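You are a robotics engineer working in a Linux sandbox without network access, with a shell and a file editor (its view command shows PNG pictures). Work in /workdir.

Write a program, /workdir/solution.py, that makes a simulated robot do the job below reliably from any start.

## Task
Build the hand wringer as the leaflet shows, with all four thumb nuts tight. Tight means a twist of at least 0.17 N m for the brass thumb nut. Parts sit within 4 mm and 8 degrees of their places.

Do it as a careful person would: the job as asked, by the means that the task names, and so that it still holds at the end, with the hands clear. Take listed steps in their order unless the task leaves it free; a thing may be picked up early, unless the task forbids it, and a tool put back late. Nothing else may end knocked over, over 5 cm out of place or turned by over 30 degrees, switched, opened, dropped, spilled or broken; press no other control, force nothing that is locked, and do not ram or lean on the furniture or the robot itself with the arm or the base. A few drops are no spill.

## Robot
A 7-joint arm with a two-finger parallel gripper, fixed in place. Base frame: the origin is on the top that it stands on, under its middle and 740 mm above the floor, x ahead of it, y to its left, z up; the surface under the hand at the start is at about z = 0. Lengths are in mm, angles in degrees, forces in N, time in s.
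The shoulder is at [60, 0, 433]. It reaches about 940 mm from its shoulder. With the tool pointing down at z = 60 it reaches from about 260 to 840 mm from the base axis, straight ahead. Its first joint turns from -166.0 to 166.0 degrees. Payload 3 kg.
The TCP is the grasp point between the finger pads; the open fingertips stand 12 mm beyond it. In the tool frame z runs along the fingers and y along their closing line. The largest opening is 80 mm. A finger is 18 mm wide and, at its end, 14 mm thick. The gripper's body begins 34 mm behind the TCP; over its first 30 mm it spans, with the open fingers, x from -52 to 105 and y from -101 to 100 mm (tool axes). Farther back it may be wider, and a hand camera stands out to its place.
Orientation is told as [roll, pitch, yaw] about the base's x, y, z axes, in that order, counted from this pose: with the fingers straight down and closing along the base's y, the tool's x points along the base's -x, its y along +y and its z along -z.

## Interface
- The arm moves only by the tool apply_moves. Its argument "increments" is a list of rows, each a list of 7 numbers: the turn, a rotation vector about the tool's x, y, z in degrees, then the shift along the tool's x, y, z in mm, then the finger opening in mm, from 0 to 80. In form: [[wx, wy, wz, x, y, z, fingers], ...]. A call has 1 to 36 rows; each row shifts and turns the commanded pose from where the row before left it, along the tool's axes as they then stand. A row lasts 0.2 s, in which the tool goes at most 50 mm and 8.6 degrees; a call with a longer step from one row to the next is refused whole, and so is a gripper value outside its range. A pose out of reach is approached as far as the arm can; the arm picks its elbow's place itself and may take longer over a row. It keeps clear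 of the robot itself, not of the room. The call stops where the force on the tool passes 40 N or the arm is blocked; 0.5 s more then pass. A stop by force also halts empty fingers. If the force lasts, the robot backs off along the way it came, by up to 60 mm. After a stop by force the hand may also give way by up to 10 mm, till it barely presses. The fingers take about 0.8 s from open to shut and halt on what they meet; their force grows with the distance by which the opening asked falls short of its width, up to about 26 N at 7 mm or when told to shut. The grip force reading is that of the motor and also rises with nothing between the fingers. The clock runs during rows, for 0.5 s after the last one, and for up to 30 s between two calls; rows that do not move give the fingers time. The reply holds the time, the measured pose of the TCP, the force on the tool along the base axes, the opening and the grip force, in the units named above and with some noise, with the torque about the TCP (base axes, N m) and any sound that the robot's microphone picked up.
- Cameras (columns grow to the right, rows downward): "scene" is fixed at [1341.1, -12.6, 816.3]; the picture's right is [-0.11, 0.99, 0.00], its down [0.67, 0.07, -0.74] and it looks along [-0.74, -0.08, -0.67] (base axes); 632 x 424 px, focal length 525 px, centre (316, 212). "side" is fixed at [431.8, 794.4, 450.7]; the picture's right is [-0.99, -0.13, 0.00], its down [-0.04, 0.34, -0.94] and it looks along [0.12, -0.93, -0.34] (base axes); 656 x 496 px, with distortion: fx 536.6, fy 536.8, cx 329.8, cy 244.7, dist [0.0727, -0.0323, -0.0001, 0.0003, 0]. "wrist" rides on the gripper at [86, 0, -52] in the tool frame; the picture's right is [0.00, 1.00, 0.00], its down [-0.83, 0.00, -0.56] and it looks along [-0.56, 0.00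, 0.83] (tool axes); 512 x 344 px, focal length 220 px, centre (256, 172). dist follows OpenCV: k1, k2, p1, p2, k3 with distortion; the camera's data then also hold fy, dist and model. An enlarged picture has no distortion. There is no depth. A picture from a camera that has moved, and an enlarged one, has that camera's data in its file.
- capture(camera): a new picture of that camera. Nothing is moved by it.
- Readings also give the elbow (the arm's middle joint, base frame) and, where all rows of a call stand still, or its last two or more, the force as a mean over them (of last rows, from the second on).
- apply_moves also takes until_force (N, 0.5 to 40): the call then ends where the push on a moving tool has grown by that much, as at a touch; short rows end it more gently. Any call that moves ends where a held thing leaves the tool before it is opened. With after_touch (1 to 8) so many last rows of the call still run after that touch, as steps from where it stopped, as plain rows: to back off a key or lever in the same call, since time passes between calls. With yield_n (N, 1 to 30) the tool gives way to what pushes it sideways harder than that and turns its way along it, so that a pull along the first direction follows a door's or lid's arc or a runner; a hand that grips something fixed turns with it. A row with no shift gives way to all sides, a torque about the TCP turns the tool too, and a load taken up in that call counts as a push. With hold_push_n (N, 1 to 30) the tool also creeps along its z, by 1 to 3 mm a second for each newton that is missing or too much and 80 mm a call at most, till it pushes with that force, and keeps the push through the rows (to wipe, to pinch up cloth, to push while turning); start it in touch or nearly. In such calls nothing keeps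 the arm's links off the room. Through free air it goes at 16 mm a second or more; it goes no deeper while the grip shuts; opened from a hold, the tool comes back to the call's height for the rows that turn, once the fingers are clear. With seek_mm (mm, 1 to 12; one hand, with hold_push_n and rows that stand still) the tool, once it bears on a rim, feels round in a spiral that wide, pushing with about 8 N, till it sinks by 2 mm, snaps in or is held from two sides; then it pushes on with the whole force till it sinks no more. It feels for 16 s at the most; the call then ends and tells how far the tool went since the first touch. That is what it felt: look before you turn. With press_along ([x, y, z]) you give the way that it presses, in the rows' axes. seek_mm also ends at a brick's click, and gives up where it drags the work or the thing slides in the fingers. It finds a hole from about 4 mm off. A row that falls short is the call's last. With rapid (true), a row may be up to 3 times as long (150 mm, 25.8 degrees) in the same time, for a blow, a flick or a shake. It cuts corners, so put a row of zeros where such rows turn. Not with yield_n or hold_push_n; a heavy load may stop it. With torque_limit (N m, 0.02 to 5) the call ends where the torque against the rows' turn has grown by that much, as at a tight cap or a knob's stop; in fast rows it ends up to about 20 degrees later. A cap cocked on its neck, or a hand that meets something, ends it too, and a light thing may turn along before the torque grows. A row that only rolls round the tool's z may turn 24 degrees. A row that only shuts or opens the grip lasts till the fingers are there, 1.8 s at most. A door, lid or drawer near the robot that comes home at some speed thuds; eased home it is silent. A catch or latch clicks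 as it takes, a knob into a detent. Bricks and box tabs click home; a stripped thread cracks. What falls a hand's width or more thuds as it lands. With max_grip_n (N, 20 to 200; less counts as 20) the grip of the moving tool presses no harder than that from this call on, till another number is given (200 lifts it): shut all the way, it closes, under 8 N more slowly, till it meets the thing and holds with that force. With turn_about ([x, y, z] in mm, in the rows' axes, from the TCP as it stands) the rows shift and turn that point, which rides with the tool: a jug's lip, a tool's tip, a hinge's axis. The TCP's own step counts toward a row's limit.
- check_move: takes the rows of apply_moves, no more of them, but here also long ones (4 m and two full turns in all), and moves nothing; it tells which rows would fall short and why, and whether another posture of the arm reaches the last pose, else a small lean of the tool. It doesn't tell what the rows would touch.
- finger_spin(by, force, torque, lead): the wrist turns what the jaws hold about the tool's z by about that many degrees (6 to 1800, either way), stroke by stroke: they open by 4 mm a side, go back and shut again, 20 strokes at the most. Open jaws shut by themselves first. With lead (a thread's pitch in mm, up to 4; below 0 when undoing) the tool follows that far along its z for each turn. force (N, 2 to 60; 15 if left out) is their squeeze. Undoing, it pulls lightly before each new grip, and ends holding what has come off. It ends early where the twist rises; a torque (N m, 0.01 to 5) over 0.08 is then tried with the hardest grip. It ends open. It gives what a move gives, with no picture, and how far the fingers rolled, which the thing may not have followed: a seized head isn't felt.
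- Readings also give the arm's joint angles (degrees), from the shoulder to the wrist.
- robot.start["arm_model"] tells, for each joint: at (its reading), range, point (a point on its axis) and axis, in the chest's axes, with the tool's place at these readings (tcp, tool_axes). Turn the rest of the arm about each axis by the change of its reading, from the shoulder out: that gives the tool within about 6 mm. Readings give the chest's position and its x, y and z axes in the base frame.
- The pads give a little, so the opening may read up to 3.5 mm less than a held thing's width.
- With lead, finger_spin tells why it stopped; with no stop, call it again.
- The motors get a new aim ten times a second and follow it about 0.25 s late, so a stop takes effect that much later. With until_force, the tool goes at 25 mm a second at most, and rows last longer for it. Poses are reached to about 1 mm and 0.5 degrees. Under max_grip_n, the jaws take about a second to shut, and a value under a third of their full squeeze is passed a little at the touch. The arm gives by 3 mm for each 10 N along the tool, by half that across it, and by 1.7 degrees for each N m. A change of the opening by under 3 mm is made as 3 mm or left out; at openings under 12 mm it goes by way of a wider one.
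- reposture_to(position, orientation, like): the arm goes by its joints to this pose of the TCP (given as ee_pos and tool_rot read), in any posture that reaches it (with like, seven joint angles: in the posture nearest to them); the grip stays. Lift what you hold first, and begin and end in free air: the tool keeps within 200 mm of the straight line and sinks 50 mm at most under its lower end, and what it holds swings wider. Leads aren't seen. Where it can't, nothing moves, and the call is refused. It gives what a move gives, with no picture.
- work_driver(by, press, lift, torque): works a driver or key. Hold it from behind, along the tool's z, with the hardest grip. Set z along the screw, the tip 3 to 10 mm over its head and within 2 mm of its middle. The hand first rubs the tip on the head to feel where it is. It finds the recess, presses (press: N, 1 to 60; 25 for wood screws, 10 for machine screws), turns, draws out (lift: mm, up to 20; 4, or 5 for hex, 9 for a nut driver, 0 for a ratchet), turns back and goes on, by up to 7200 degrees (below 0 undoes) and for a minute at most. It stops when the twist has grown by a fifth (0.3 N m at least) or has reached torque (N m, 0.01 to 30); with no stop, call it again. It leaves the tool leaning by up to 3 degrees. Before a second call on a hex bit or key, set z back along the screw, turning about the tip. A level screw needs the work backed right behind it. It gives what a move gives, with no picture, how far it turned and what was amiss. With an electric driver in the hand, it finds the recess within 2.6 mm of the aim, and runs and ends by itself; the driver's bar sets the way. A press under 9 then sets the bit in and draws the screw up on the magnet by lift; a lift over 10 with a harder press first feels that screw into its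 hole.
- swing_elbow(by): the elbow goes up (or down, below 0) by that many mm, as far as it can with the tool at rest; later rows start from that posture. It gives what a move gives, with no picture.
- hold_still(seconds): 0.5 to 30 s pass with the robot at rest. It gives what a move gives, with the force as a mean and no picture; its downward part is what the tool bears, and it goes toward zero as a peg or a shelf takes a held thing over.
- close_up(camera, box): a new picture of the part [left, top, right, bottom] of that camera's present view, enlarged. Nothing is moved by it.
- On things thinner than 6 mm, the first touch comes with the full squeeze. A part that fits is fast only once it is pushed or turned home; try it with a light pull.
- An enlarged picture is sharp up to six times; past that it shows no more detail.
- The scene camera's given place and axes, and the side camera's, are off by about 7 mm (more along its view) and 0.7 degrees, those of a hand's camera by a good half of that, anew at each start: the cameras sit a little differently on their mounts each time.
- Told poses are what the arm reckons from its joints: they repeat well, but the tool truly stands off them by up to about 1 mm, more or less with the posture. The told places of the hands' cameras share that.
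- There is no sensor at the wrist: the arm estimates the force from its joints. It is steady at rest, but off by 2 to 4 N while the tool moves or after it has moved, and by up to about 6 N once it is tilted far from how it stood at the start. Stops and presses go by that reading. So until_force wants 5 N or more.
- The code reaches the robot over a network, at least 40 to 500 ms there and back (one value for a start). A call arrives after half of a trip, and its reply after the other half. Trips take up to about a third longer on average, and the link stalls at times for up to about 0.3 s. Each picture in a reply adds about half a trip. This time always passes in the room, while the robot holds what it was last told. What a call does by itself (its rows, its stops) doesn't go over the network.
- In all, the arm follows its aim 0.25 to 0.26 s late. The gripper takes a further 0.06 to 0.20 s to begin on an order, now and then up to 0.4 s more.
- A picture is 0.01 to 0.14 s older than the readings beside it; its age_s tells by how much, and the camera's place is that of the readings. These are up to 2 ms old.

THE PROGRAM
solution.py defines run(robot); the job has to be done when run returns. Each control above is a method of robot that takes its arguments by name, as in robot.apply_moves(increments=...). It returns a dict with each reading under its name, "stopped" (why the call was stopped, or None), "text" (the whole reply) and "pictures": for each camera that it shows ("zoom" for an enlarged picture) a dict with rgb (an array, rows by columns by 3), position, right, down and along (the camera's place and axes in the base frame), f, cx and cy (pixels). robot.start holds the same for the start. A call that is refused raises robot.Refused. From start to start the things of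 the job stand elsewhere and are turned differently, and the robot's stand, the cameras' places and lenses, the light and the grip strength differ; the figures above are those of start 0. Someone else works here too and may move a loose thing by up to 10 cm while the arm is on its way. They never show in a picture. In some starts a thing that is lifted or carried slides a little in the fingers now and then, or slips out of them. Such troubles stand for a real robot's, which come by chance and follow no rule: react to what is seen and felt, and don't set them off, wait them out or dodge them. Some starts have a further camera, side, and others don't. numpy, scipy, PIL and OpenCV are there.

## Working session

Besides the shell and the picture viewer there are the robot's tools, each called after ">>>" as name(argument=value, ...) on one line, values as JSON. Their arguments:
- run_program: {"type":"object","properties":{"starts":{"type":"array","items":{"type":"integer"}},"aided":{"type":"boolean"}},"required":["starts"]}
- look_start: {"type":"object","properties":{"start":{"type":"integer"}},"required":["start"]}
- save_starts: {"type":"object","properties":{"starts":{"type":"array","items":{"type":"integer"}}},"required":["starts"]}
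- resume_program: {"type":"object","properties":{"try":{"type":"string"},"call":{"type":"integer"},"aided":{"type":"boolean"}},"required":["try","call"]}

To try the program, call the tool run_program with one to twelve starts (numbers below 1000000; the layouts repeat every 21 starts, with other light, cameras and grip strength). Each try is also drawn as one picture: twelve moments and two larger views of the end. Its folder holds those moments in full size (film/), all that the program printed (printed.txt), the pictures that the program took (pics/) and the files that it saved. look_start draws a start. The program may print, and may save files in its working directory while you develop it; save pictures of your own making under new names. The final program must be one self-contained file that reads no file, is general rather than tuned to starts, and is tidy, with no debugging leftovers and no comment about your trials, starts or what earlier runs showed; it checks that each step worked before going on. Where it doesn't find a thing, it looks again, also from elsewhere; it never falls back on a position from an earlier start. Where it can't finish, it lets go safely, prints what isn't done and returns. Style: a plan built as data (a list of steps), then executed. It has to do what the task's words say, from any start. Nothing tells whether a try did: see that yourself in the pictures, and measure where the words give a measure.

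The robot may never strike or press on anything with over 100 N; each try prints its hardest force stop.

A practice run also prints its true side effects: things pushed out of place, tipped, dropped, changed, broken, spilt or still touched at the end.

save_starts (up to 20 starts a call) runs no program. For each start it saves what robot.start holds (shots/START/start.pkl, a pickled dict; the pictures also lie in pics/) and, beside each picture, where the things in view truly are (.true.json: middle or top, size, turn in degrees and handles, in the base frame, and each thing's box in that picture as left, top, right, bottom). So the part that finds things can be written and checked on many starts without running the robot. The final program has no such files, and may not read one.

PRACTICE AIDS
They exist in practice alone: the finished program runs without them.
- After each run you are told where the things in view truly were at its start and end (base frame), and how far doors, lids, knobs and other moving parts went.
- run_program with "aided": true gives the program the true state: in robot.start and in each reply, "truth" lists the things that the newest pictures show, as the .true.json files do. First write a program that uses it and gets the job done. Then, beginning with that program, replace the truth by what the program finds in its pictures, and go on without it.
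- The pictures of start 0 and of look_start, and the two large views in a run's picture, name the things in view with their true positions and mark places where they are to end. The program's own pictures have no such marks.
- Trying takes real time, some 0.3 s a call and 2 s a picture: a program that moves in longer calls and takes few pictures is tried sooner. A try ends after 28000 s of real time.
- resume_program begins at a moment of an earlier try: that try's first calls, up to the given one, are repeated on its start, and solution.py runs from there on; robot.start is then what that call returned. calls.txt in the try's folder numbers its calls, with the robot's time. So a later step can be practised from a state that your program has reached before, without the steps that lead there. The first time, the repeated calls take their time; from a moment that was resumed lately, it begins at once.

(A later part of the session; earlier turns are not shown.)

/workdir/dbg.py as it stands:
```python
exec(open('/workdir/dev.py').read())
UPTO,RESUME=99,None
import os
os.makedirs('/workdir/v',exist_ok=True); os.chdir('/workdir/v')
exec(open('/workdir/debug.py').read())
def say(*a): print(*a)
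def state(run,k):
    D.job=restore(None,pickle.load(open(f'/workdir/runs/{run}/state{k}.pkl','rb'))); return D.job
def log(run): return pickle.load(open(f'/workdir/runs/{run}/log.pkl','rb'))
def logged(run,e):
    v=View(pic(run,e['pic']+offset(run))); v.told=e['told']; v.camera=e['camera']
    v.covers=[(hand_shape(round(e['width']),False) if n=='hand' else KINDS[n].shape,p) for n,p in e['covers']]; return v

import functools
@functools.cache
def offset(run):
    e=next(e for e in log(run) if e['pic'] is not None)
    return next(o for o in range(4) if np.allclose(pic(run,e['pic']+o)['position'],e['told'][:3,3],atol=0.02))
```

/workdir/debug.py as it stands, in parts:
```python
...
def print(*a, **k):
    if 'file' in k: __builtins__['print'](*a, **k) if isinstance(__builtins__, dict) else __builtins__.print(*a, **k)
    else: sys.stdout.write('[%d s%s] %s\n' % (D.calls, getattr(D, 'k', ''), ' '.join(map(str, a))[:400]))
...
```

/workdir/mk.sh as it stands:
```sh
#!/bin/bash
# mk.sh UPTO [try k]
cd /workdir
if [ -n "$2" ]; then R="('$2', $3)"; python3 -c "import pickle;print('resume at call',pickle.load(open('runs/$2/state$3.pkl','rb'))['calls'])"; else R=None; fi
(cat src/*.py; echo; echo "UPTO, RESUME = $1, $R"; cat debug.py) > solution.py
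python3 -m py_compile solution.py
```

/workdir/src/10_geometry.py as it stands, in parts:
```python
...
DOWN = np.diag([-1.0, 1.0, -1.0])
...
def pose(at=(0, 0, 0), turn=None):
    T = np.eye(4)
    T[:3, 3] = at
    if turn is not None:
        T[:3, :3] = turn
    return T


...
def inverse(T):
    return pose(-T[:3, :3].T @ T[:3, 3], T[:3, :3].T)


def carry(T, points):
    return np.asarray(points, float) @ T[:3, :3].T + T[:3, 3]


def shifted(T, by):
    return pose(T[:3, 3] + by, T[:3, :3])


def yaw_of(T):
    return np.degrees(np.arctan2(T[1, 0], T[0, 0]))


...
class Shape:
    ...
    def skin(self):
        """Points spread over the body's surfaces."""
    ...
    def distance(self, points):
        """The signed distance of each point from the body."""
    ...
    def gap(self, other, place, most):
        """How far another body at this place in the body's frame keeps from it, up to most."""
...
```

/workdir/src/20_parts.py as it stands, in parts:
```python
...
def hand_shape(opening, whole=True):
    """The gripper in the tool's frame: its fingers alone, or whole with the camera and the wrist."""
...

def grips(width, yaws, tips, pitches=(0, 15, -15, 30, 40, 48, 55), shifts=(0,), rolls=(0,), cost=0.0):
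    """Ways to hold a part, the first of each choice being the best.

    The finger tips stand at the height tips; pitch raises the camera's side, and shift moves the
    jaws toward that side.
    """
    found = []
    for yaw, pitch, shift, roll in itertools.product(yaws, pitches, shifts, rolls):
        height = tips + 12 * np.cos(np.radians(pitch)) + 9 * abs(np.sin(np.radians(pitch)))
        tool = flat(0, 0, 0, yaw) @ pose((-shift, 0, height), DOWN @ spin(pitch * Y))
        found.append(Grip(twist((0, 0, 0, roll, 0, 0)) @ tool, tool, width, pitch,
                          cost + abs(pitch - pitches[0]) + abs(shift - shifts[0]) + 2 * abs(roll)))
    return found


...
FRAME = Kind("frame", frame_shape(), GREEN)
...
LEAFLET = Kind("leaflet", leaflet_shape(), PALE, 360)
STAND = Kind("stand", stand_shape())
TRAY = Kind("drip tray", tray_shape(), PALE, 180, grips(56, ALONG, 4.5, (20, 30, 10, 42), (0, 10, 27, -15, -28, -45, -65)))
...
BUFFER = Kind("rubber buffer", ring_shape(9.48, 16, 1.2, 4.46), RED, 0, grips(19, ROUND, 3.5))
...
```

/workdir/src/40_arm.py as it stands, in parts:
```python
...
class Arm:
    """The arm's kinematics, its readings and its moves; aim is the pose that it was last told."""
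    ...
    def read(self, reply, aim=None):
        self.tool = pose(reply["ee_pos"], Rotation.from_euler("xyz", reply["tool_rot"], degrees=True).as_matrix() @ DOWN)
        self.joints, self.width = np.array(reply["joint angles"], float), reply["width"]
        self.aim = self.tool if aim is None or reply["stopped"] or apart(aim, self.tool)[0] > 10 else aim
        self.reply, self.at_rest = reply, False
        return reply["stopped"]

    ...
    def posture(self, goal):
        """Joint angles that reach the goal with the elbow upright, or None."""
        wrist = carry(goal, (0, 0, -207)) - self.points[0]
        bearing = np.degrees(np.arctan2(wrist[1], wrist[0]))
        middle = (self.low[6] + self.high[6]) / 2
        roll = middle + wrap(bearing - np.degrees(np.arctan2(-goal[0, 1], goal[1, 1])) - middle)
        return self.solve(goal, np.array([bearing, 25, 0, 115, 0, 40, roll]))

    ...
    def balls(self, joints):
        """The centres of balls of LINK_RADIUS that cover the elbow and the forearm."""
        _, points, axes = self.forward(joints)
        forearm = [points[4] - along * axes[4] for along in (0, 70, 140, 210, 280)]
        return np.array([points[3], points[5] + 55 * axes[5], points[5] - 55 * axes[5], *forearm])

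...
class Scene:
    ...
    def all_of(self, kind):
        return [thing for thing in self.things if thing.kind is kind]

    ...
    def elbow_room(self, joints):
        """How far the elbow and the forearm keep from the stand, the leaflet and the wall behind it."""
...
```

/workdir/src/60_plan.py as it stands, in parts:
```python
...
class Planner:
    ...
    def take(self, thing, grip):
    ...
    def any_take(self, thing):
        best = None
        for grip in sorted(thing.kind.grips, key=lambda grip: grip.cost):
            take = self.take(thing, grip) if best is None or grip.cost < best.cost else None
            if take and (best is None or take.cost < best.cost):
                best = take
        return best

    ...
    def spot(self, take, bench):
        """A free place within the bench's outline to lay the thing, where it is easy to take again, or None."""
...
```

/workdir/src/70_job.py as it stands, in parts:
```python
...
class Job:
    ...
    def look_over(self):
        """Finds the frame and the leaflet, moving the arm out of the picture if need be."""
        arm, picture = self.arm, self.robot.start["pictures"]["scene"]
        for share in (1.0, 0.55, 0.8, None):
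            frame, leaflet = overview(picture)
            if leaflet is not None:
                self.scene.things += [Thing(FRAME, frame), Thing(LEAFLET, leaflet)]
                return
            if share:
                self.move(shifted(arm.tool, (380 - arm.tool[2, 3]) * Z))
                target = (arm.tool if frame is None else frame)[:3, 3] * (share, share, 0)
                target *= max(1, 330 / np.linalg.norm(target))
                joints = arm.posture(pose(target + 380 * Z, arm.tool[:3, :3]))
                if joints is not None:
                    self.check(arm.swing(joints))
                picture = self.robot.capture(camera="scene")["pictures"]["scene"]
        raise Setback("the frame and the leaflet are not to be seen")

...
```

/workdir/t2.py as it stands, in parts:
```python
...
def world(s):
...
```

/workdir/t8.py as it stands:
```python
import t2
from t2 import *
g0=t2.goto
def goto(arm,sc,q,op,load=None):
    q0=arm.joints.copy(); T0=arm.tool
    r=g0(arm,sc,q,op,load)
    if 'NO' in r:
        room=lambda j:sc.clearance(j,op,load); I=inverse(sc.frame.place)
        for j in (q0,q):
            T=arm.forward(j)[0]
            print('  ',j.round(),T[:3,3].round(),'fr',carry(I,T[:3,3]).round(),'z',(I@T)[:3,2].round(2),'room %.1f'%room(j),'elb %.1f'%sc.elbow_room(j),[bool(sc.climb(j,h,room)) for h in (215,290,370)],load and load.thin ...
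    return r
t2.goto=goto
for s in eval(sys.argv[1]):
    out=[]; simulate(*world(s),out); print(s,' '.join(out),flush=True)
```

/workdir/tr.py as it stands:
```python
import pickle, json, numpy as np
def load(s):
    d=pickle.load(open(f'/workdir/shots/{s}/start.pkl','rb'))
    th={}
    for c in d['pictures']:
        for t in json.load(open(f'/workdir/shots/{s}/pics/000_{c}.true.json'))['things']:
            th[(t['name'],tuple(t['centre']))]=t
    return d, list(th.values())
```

```bash
cd /workdir; grep -n -B8 -A3 -E "F \[ *-?[0-9]{2}\.|F \[[^]]* -?1[0-9]\." runs/028_start6/trace.txt | cut -c1-200 | head -40; echo; awk '/STEP 0/,/STEP 1 /' runs/032_start6/trace.txt | cut -c1-150 | grep -A12 "w 55" | head -24
```

```text
51-[58]    apply_moves 1  t94 [ 296.5 -188.8  252.5] [-0.2 20.1 24.6] F [ 0.6 -1.3 -0.4] w 68.0   
52-[59]    reposture_to 0  t96 [ 195.2 -201.1  108.7] [ -0.2  42.  -80.4] F [ 1.1 -0.8  1.4] w 68.0   
53-[61] fit 36 drip tray pic 33 score 0.93 at [ 180.86 -122.49    0.51] yaw -80.1 d [ 0.11 -0.53  0.51] [ 0.    0.04 -0.02] 0.1s
54-[62]    apply_moves 5  t100 [ 189.3 -169.6   73.2] [ -0.1  42.  -80. ] F [-0.2 -0.7  0.2] w 68.0   
55-[63]    apply_moves 15 10.0 t104 [ 180.5 -121.9   19.5] [ -0.1  42.  -80. ] F [-0.6 -1.7 -0.5] w 68.0   
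56-[64]    apply_moves 1  t106 [ 180.4 -122.    19.6] [ -0.2  41.9 -80. ] F [-1.1 -1.9  1.2] w 55.4   
57-[65]    apply_moves 7 25 t109 [ 180.1 -121.5   49.5] [ -0.2  42.  -80. ] F [ 1.2 -1.7 -2.3] w 55.4   
58-[66]    apply_moves 3  t110 [ 207.8 -148.8   49.4] [ -0.2  41.9 -80. ] F [-0.8  0.1 -1. ] w 55.4   
59:[67]    apply_moves 12  t114 [ 183.  -124.   215.4] [  1.   40.3 -80.5] F [11.  -8.7 -6.8] w 55.3   
60-[68]    reposture_to 0  t118 [604.  114.9 214.7] [ 0.  41.8 -6. ] F [-0.5 -2.  -0.3] w 55.3   
61-[69]    apply_moves 13  t121 [603.9 114.6  59.5] [ 0.  41.8 -6. ] F [-0.2 -1.3 -1.8] w 55.3   
62-[70]    apply_moves 11 7 t124 [602.6 114.2  31.6] [-0.2 42.2 -6.1] F [-0.6 -1.2  1.7] w 55.3 stopped in row 11: the force on the tool changed by as much as was asked  

[62]    apply_moves 1  t107 [ 180.7 -122.4   19.6] [  0.   41.9 -80.3] F [ 0.8 -2.7  0.5] w 55.4 g 38.9   
[63]    apply_moves 7 25 t110 [ 180.5 -122.2   49.5] [  0.1  42.  -80.2] F [ 0.9 -0.5 -2.4] w 55.4 g 38.8   
[64]    apply_moves 3  t111 [ 208.7 -150.1   49.5] [  0.   42.  -80.2] F [-0.9  0.3 -0.8] w 55.4 g 38.5   
[65]    apply_moves 12  t115 [ 208.3 -151.1  215.7] [  0.1  42.  -80.2] F [ 0.  -2.3 -1.2] w 55.4 g 38.3   
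[66]    reposture_to 0  t118 [604.5 115.4 214.8] [-0.3 41.9 -6.2] F [-0.7 -3.4 -0.2] w 55.4 g 38.8   
[67]    apply_moves 13  t122 [604.  114.8  59.5] [-0.3 41.9 -6.2] F [-0.1 -0.5 -0.8] w 55.4 g 38.9   
[68]    apply_moves 11 7 t125 [603.7 115.6  29.7] [-0.2 42.  -6.2] F [ 0.5 -1.4  3.2] w 55.4 g 39.0 stopped in row 11: the force on the tool changed b
[69]    apply_moves 1 7 t126 [604.3 114.9  29.6] [ 0.  41.9 -6. ] F [ 0.3 -0.9  6. ] w 55.4 g 39.6   
[70]    apply_moves 1  t128 [604.3 114.7  29.5] [ 0.  41.9 -6. ] F [ 0.7 -1.1  0.8] w 61.4 g 0.1   
[71]    apply_moves 5 15 t130 [617.2 112.6  44.1] [ 0.  41.9 -6. ] F [-1.7 -1.3 -3. ] w 61.4 g 0.0   
[72]    apply_moves 7  t132 [682.9 104.5 117.9] [ 0.  41.9 -6. ] F [-0.7 -1.   0.1] w 61.4 g 0.0   
[73]    apply_moves 1  t133 [683.1 104.7 118.2] [ 0.  41.9 -6. ] F [-0.8 -1.2 -0.3] w 68.4 g 0.0   
[74]    reposture_to 0  t136 [644.7 111.1 142. ] [-0.1 20.1 -6.2] F [ 1.2 -0.6 -1.1] w 68.4 g 0.0   
[76] fit 35 drip tray pic 32 score 0.92 at [605.25 114.75  10.33] yaw -5.8 d [ 1.   -0.14  0.33] [-0.    0.01  0.22] 0.1s
[77]    apply_moves 5  t140 [630.3 112.2  96.5] [-0.1 20.1 -5.8] F [-0.4 -1.   0.9] w 68.4 g 0.1   
[78]    apply_moves 15 10.0 t144 [605.2 114.9  29.1] [-0.1 20.2 -5.7] F [ 1.  -0.2  1. ] w 68.4 g 0.1   
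[79]    apply_moves 1  t146 [605.4 114.8  29.4] [-0.1 20.2 -5.7] F [ 0.8 -0.5  1.3] w 55.2 g 39.0   
[80]    apply_moves 7 25 t148 [605.3 114.7  59.4] [-0.1 20.2 -5.7] F [-1.2 -0.2 -1.5] w 55.2 g 39.5   
[81]    apply_moves 11  t151 [604.7 115.  214.9] [-0.2 20.2 -5.7] F [ 0.3 -0.4 -1.6] w 55.2 g 38.6   
[82]    reposture_to 0  t153 [518.3 -84.8 214.8] [ 0.1 20.   0.9] F [ 1.1 -0.5 -2.3] w 55.2 g 39.3   
[83]    apply_moves 3  t155 [518.4 -84.4 183.6] [ 0.1 20.   1. ] F [-0.1 -1.5 -0.1] w 55.2 g 38.5   
[84]    apply_moves 6  t157 [517.   -9.5 184.1] [ 0.1 20.   1. ] F [-0.4 -2.3 -1.4] w 55.2 g 38.7   
[86] fit 36 drip tray pic 33 score 0.70 at [516.76  -9.8  165.06] yaw 0.9 d [-0.35 -0.18  0.44] [-0.15  0.17 -0.03] 0.0s
[86] fit 37 drip tray pic 33 score 0.74 at [516.87  -9.93 166.15] yaw 0.8 d [-0.24 -0.3   1.53] [-0.26 -0.7  -0.12] 0.1s
```

>>> look_start(start=6)

```text
t: 0.0
ee_pos: [556.8, 20.2, 263.3]
tool_rot: [0.0, 0.0, 0.0]
wrist_force: [0.0, 0.0, 0.0]
wrist_torque: [0.0, 0.0, 0.0]
width: 80.0
gripper_force: 0.0
joint angles: [-1.7, 7.0, 4.0, 137.8, -0.8, 35.2, 2.9]
elbow: [180.0, 2.2, 736.9]
chest position: [-0.0, 0.0, 433.0]
chest axes: [[1.0, 0.0, 0.0], [0.0, 1.0, 0.0], [0.0, 0.0, 1.0]]
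pictures: runs/035_start6/pics/000_scene.png, runs/035_start6/pics/000_wrist.png, runs/035_start6/pics/000_side.png
```

View /workdir/runs/035_start6/pics/000_scene.png

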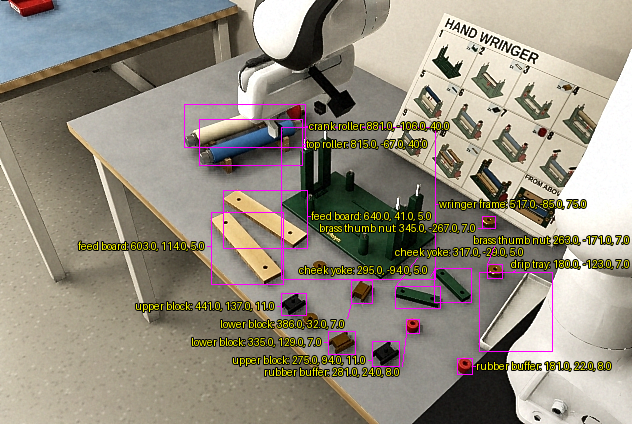

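```bash
cd /workdir; cat > /tmp/a.py <<'E'
exec(open('/workdir/dbg.py').read())
job=state('032_start6',1); arm=job.arm
def T(p,r): return pose(p,Rotation.from_euler('xyz',r,degrees=True).as_matrix()@DOWN)
for p in ([207.8,-148.8,49.4],[195,-136,130],[183,-124,215.4],[180,-121.5,215]):
    t=T(p,[0,42,-80]); q=arm.posture(t)
    print(p,q)
    h=hand_shape(55); pts=carry(t,h.skin); d=STAND.shape.distance(pts); k=d.argmin(); print(' hand',d[k],pts[k],h.skin[k])
    tr=t@inverse([g for g in TRAY.grips if g.pitch==42][0].tool); pts=carry(tr,TRAY.shape.skin); d=STAND.shape.distance(pts); k=d.argmin(); print(' tray',d[k],pts[k])
    print(' balls',STAND.shape.distance(arm.balls(q))-66)
E
python3 /tmp/a.py
```

```text
[102 s] [207.8, -148.8, 49.4] [-52.48  33.02   0.   153.91  31.76  35.98  -5.44]
[102 s]  hand 26.89986 [ 165.07 -145.47   50.96] [  9.  -41.5   6. ]
[102 s]  tray 27.82275 [164.6  -65.03  42.96]
[102 s]  balls [163.09 157.36 104.42 128.18 149.48 157.92 166.36 177.9 ]
[102 s] [195, -136, 130] [-55.18  13.12   0.   163.97  23.56  44.65   1.73]
[102 s]  hand 19.050924 [ 153.9  -141.89  115.06] [ -9.  -41.5  12. ]
[102 s]  tray 10.682527 [153.77 -51.88 110.56]
[102 s]  balls [169.79 144.58 101.49 118.05 114.49 110.93 114.85 142.73]
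[102 s] [183, -124, 215.4] [-58.27 -10.6    0.   170.23  16.42  61.29   8.45]
[102 s]  hand 55.404182 [158.56 -77.54 318.28] [106. -16. -43.]
[102 s]  tray 5.3642883 [139.8  -40.23 197.46]
[102 s]  balls [191.8  118.11  89.66  97.99  73.63  62.94  87.27 134.4 ]
[102 s] [180, -121.5, 215] [-58.53 -11.08   0.   170.87  16.25  61.16   8.3 ]
[102 s]  hand 51.500656 [155.56 -75.04 317.88] [106. -16. -43.]
[102 s]  tray 1.5645752 [136.8  -37.73 197.06]
[102 s]  balls [191.99 114.42  86.26  94.35  70.16  59.89  85.29 133.33]
```

```bash
cd /workdir; cat > /tmp/a.py <<'E'
import sys; sys.path.insert(0,'/workdir')
from t2 import *
np.set_printoptions(precision=1,suppress=True,linewidth=200)
arm,sc,pl=world(6)
print(arm.low,arm.high)
b=[t for t in sc.all_of(BUFFER) if t.place[0,3]<200][0]
sc.things=[t for t in sc.things if t.kind in (STAND,FRAME,LEAFLET) or t is b]
for g in BUFFER.grips:
    tool=b.place@g.tool; h=hand_shape(27); gap=sc.gap(h,tool,[b],table=False); low=carry(tool,h.hull)[:,2].min()
    q=arm.posture(tool)
    if q is not None and gap>-8: print(g.pitch,round(yaw_of(g.tool)),'gap %.1f low %.1f'%(gap,low),q,'lift',sc.gap(h,shifted(tool,30*Z),[b]).round(1),'elb',sc.elbow_room(q).round(), bool(pl.take(b,g)))
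print(pl.any_take(b), pl.spot(pl.any_take(b),ConvexHull([[0,-400],[900,-400],[900,200],[0,200]]).equations) if pl.any_take(b) else 0)
E
python3 /tmp/a.py | cut -c1-200 | head -50
```

```text
[-162.  -97. -162.   35. -100.  -31. -207.] [162.  97. 162. 172. 100. 177. 117.]
48 180 gap 0.0 low 3.5 [  8.2  42.4   0.  157.8  13.1  28.1  -6. ] lift 0.5 elb 76.0 False
55 180 gap 12.8 low -1.6 [  6.4  44.8   0.  153.1   8.7  37.3  -3.2] lift 12.9 elb 102.0 False
48 -165 gap 0.4 low 3.5 [ 11.2  42.4   0.  157.9  -6.1  27.8   2.8] lift 0.8 elb 80.0 False
55 -165 gap 13.3 low -1.6 [ 12.1  44.7   0.  153.1  -4.   37.2   1.5] lift 13.4 elb 104.0 False
40 -150 gap -7.1 low 3.5 [  7.7  41.4   0.  160.8 -43.   21.   23.6] lift -6.7 elb 34.0 False
48 -150 gap -1.2 low 3.5 [ 14.7  42.6   0.  157.6 -24.   28.9  10.9] lift -2.6 elb 67.0 False
55 -150 gap 4.0 low -1.6 [ 17.8  44.9   0.  153.2 -16.6  37.5   6.2] lift -1.9 elb 94.0 False
40 150 gap -4.6 low 3.5 [  6.2  41.8   0.  159.6  61.8  25.5 -30. ] lift -4.7 elb 28.0 False
48 150 gap 0.4 low 3.5 [ -0.6  43.1   0.  157.2  44.2  31.5 -19. ] lift -4.1 elb 51.0 False
55 150 gap -4.0 low -1.6 [ -5.2  45.3   0.  153.7  33.6  38.4 -12.7] lift -0.9 elb 74.0 False
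40 165 gap -7.3 low 3.5 [ 11.3  41.5   0.  160.4  48.8  22.3 -25.8] lift -6.8 elb 32.0 False
48 165 gap 0.7 low 3.5 [  4.3  42.7   0.  157.5  29.9  29.6 -13.4] lift 0.7 elb 62.0 False
None 0
```

```bash
cd /workdir; sed -i 's/pitches=(0, 15, -15, 30, 40, 48, 55)/pitches=(0, 15, -15, 30, 40, 47, 52)/' src/20_parts.py; export OMP_NUM_THREADS=1 OPENBLAS_NUM_THREADS=1; (python3 t8.py "range(0,10)" > /tmp/o1.txt & python3 t8.py "range(10,20)" > /tmp/o2.txt; wait); cat /tmp/o1.txt /tmp/o2.txt | cut -c1-420
```

```text
0 dr54/00/11 lo10/00/01 lo8/10/11 [haul 80 c25]/10 cr7/00/11 [haul -50 c20]/01 to1/00/11 up36/01/11 <upper block [  74. -110.]>[  60. -120.]/11/00 up18/01/11 ru4/01/01 ru5/01/11 yo22/01/10 yo11/01/10 th9/01/10 th23/01/10 - - fe22/00/11 fe28/11/10
1 dr12/10/11 lo10/00/01 lo10/11/11 [haul 30 c0]/10 cr42/00/11 to8/01/11 up17/01/11 up10/01/11 ru4/01/11 ru5/11/11 yo7/01/10 yo69/01/10 th7/01/10 th32/01/10 - - fe16/01/11 fe69/00/10
2 <drip tray [ 384. -158.]>[ -70. -198.]/00/20 dr23/00/11 lo10/00/01 lo23/10/01 cr2/10/11 to2/01/11 up11/01/11 up24/01/11 ru4/01/01 ru18/10/01 yo17/01/10 yo37/01/10 th30/01/10 th54/01/11 - - fe14/10/11 fe73/01/11
3 <drip tray [381. -91.]>[ -71. -226.]/00/20 dr12/00/11 lo10/01/11 lo18/10/11 <thumb nut [174.   3.]>[120. 120.]/01/21 cr7/10/11 to2/01/10 up12/01/11 <upper block [173. -85.]>[ 180. -105.]/01/00 up21/00/11 ru4/01/01 ru22/11/11 yo37/01/10 yo46/01/10 th21/01/10 th28/01/10 - - fe13/10/11 fe45/01/10
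4 <drip tray [ 440. -105.]>[ -72. -218.]/00/20 dr25/00/11 lo10/00/01 <lower block [ 362. -130.]>[ 315. -165.]/10/00 lo29/00/11 [haul 15 c20]/10 cr25/00/11 to17/01/11 up11/00/11 up11/01/11 ru13/01/01 ru25/01/01 yo12/01/10 yo33/01/10 th16/01/10 th24/01/10 - - fe14/10/11 fe13/00/10
5 <drip tray [428.  70.]>[ -38. -227.]/00/10 dr25/00/11 lo10/00/11 lo20/10/11 <feed board [ -56. -165.]>[  -0. -150.]/10/00 [haul 60 c14]/00 cr38/00/11 [haul -30 c0]/00 to2/00/11 up11/00/11 up19/01/10 ru4/01/11 ru4/11/11 yo17/01/10 yo5/01/10 th3/01/10 th23/01/11 - - fe14/10/11 fe13/00/01
6 <drip tray [338.  32.]>[ -89. -197.]/01/21 dr12/00/11 lo12/01/10 lo29/01/11 <yoke [222.   5.]>[210. 105.]/01/21 [haul 70 c0]/01 cr6/00/01 [haul -40 c0]/01 to3/00/11 up11/00/11 <upper block [ 239. -183.]>[ 180. -180.]/01/00 up39/00/11 ru31/01/11 <rubber buffer [ 334. -113.]>[ 180. -180.]/11/10 ru21/00/11 yo8/01/10 yo95/01/10 th1/01/10 th16/01/10 - - fe15/10/11 fe43/01/10
7 dr63/00/11 lo10/00/01 lo11/10/01 [haul 90 c54]/10 cr33/00/11 [haul -70 c25]/01 to14/00/11 up11/01/11 up22/01/11 ru4/01/01 ru4/01/11 yo2/01/10 yo8/01/10 th5/01/10 th19/01/10 - - fe16/10/11 fe58/01/11
8 dr33/00/11 lo10/00/11 lo9/10/01 <upper block [186.  -0.]>[225. -45.]/01/11 <feed board [ -78. -134.]>[ -15. -135.]/10/00 [haul 55 c76]/00 cr43/00/11 [haul -55 c76]/00 to18/01/11 up11/01/11 up14/01/10 ru4/01/01 ru8/01/11 yo7/01/10 yo8/11/10 th0/01/10 th13/01/10 - - fe13/10/11 fe13/00/10
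9 dr40/00/11 lo10/01/11 lo34/11/10 <upper block [177. -48.]>[180. -75.]/01/10 [haul 95 c29]/10 cr5/00/11 [haul -65 c15]/01 to3/00/11 up11/00/11 up19/01/10 ru4/01/01 ru4/11/11 yo7/01/10 yo9/01/10 th13/01/10 th15/01/10 - - fe41/00/11 fe80/00/10
10 <drip tray [ 399. -212.]>[ -37. -215.]/00/20 dr12/00/11 lo10/00/01 lo11/10/11 cr26/10/11 to26/01/11 up13/00/01 up15/01/11 ru4/01/01 ru4/10/01 yo7/01/10 yo67/11/10 th16/01/10 th44/01/10 - - fe13/11/11 fe14/00/01
11 dr15/00/11 lo10/01/10 lo8/01/10 [haul 15 c0]/10 cr38/00/11 to4/00/11 up11/00/01 up11/01/01 ru6/01/11 ru35/01/01 yo18/01/10 yo33/01/10 th28/01/10 th44/11/10 - - fe12/11/11 fe13/00/00
12 dr19/00/11 lo10/01/10 lo19/10/01 <thumb nut [199.  37.]>[195. -60.]/11/21 [haul 30 c0]/00 cr48/00/11 to3/00/11 up20/01/11 up44/01/11 ru4/01/01 ru22/10/01 yo18/01/10 yo34/01/10 th5/01/10 th34/01/10 - - fe15/10/11 fe18/00/01
13 dr62/00/11 lo10/00/01 lo7/11/10 CRANK ROLLER![ 810. -424.] to73/10/11 up11/00/11 up40/01/10 ru4/01/11 ru4/10/01 yo5/01/10 yo65/01/10 th17/01/10 th17/01/10 - - fe15/10/11 fe13/00/01
14 dr15/00/11 lo10/01/11 lo7/11/11 [haul 30 c25]/10 cr40/00/11 to27/01/11 up11/01/11 up11/01/11 ru4/01/11 ru4/10/01 yo4/01/10 yo11/11/10 th11/01/10 th33/01/10 - - fe13/10/11 fe28/00/01
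15 <drip tray [414.  66.]>[ -35. -184.]/00/10 dr22/00/10 lo10/00/01 <feed board [ -28. -122.]>[ 180. -195.]/01/00 <lower block [  95. -120.]>[  75. -120.]/00/00 lo20/01/10 [haul 45 c14]/10 cr53/00/11 [haul -15 c0]/01 to19/01/11 up11/00/11 up12/01/10 ru4/01/01 ru14/01/11 yo5/01/10 yo21/01/10 th4/01/10 th15/01/10 - - fe15/10/11 fe13/01/10
16 dr23/00/11 lo10/00/01 lo9/10/11 [haul 60 c53]/11 cr45/00/11 [haul -50 c39]/01 to8/01/11 up31/01/11 up11/01/11 ru4/01/01 ru24/01/11 yo3/01/10 yo21/01/10 th3/01/10 th3/01/10 - - fe15/10/11 fe59/00/10
17 <drip tray [473. -58.]>[   2. -222.]/00/20 dr18/00/10 lo10/01/10 lo31/10/11 [haul 20 c20]/10 cr7/00/11 to23/01/10 up23/01/11 <upper block [176. -63.]>[180. -90.]/01/00 up10/00/10 ru4/01/01 ru6/10/01 yo18/01/10 yo33/01/10 th0/01/10 th51/11/10 - - fe27/11/11 fe13/00/00
18 <drip tray [467. -48.]>[ -33. -203.]/00/21 dr25/10/10 lo10/00/11 lo9/10/11 [haul 25 c45]/10 cr41/00/11 [haul -30 c45]/01 to3/00/11 up12/01/11 <upper block [273.  20.]>[270. -75.]/01/10 up20/00/11 ru6/01/01 ru11/10/01 yo7/01/10 yo42/01/10 th16/01/10 th47/01/10 - - fe13/10/11 fe43/00/10
19 <drip tray [461.   9.]>[  43. -206.]/00/01 dr18/00/10 lo10/00/11 lo7/11/10 [haul 30 c0]/10 cr45/00/11 to4/00/11 up11/00/11 up10/01/10 ru4/01/11 ru4/11/01 yo3/01/10 yo17/01/10 th9/01/10 th35/01/10 - - fe12/10/11 fe13/00/01
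```

```bash
cd /workdir; grep -n "pitches=(0, 15" src/20_parts.py; grep -n "def resists" src/40_arm.py
./mk.sh 17; cat t1.py | head -30
```

```text
152:def grips(width, yaws, tips, pitches=(0, 15, -15, 30, 40, 47, 52), shifts=(0,), rolls=(0,), cost=0.0):
128:    def resists(self, torque):
from dev import *
from tr import load
leaf=pickle.load(open('leaf.pkl','rb'))
bf=best_fit; sc=[]
def best_fit(*a,**k):
    r=bf(*a,**k); sc.append(round(float(r[0]),2)); return r
import dev; dev.best_fit=best_fit
for s in eval(sys.argv[1]):
    d,th=load(s); t0=time.time(); sc.clear(); r=overview(d['pictures']['scene']); tf=[t for t in th if t['name']=='wringer frame'][0]; Ft=flat(*tf['centre'][:2],0,tf['yaw'])
    if r[1] is None: print(s,sc,None); continue
    e=inverse(Ft)@r[0]; rel=inverse(r[0])@r[1]; old=inverse(Ft)@leaf[s]
    print(s,sc,e[:2,3].round(),round(yaw_of(e),1),'leaf',rel[:2,3].round(),round(yaw_of(rel),1),'vs old',(rel-old)[:2,3].round(),'%.1fs'%(time.time()-t0))
```

```bash
cd /workdir; sed -i 's/self.move(shifted(arm.tool, (380 - arm.tool\[2, 3\]) \* Z))/self.move(shifted(arm.tool, (315 - arm.tool[2, 3]) * Z))/; s/pose(target + 380 \* Z/pose(target + 315 * Z/' src/70_job.py; grep -n "315" src/70_job.py; ./mk.sh 17
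```

```text
79:                self.move(shifted(arm.tool, (315 - arm.tool[2, 3]) * Z))
82:                joints = arm.posture(pose(target + 315 * Z, arm.tool[:3, :3]))
```

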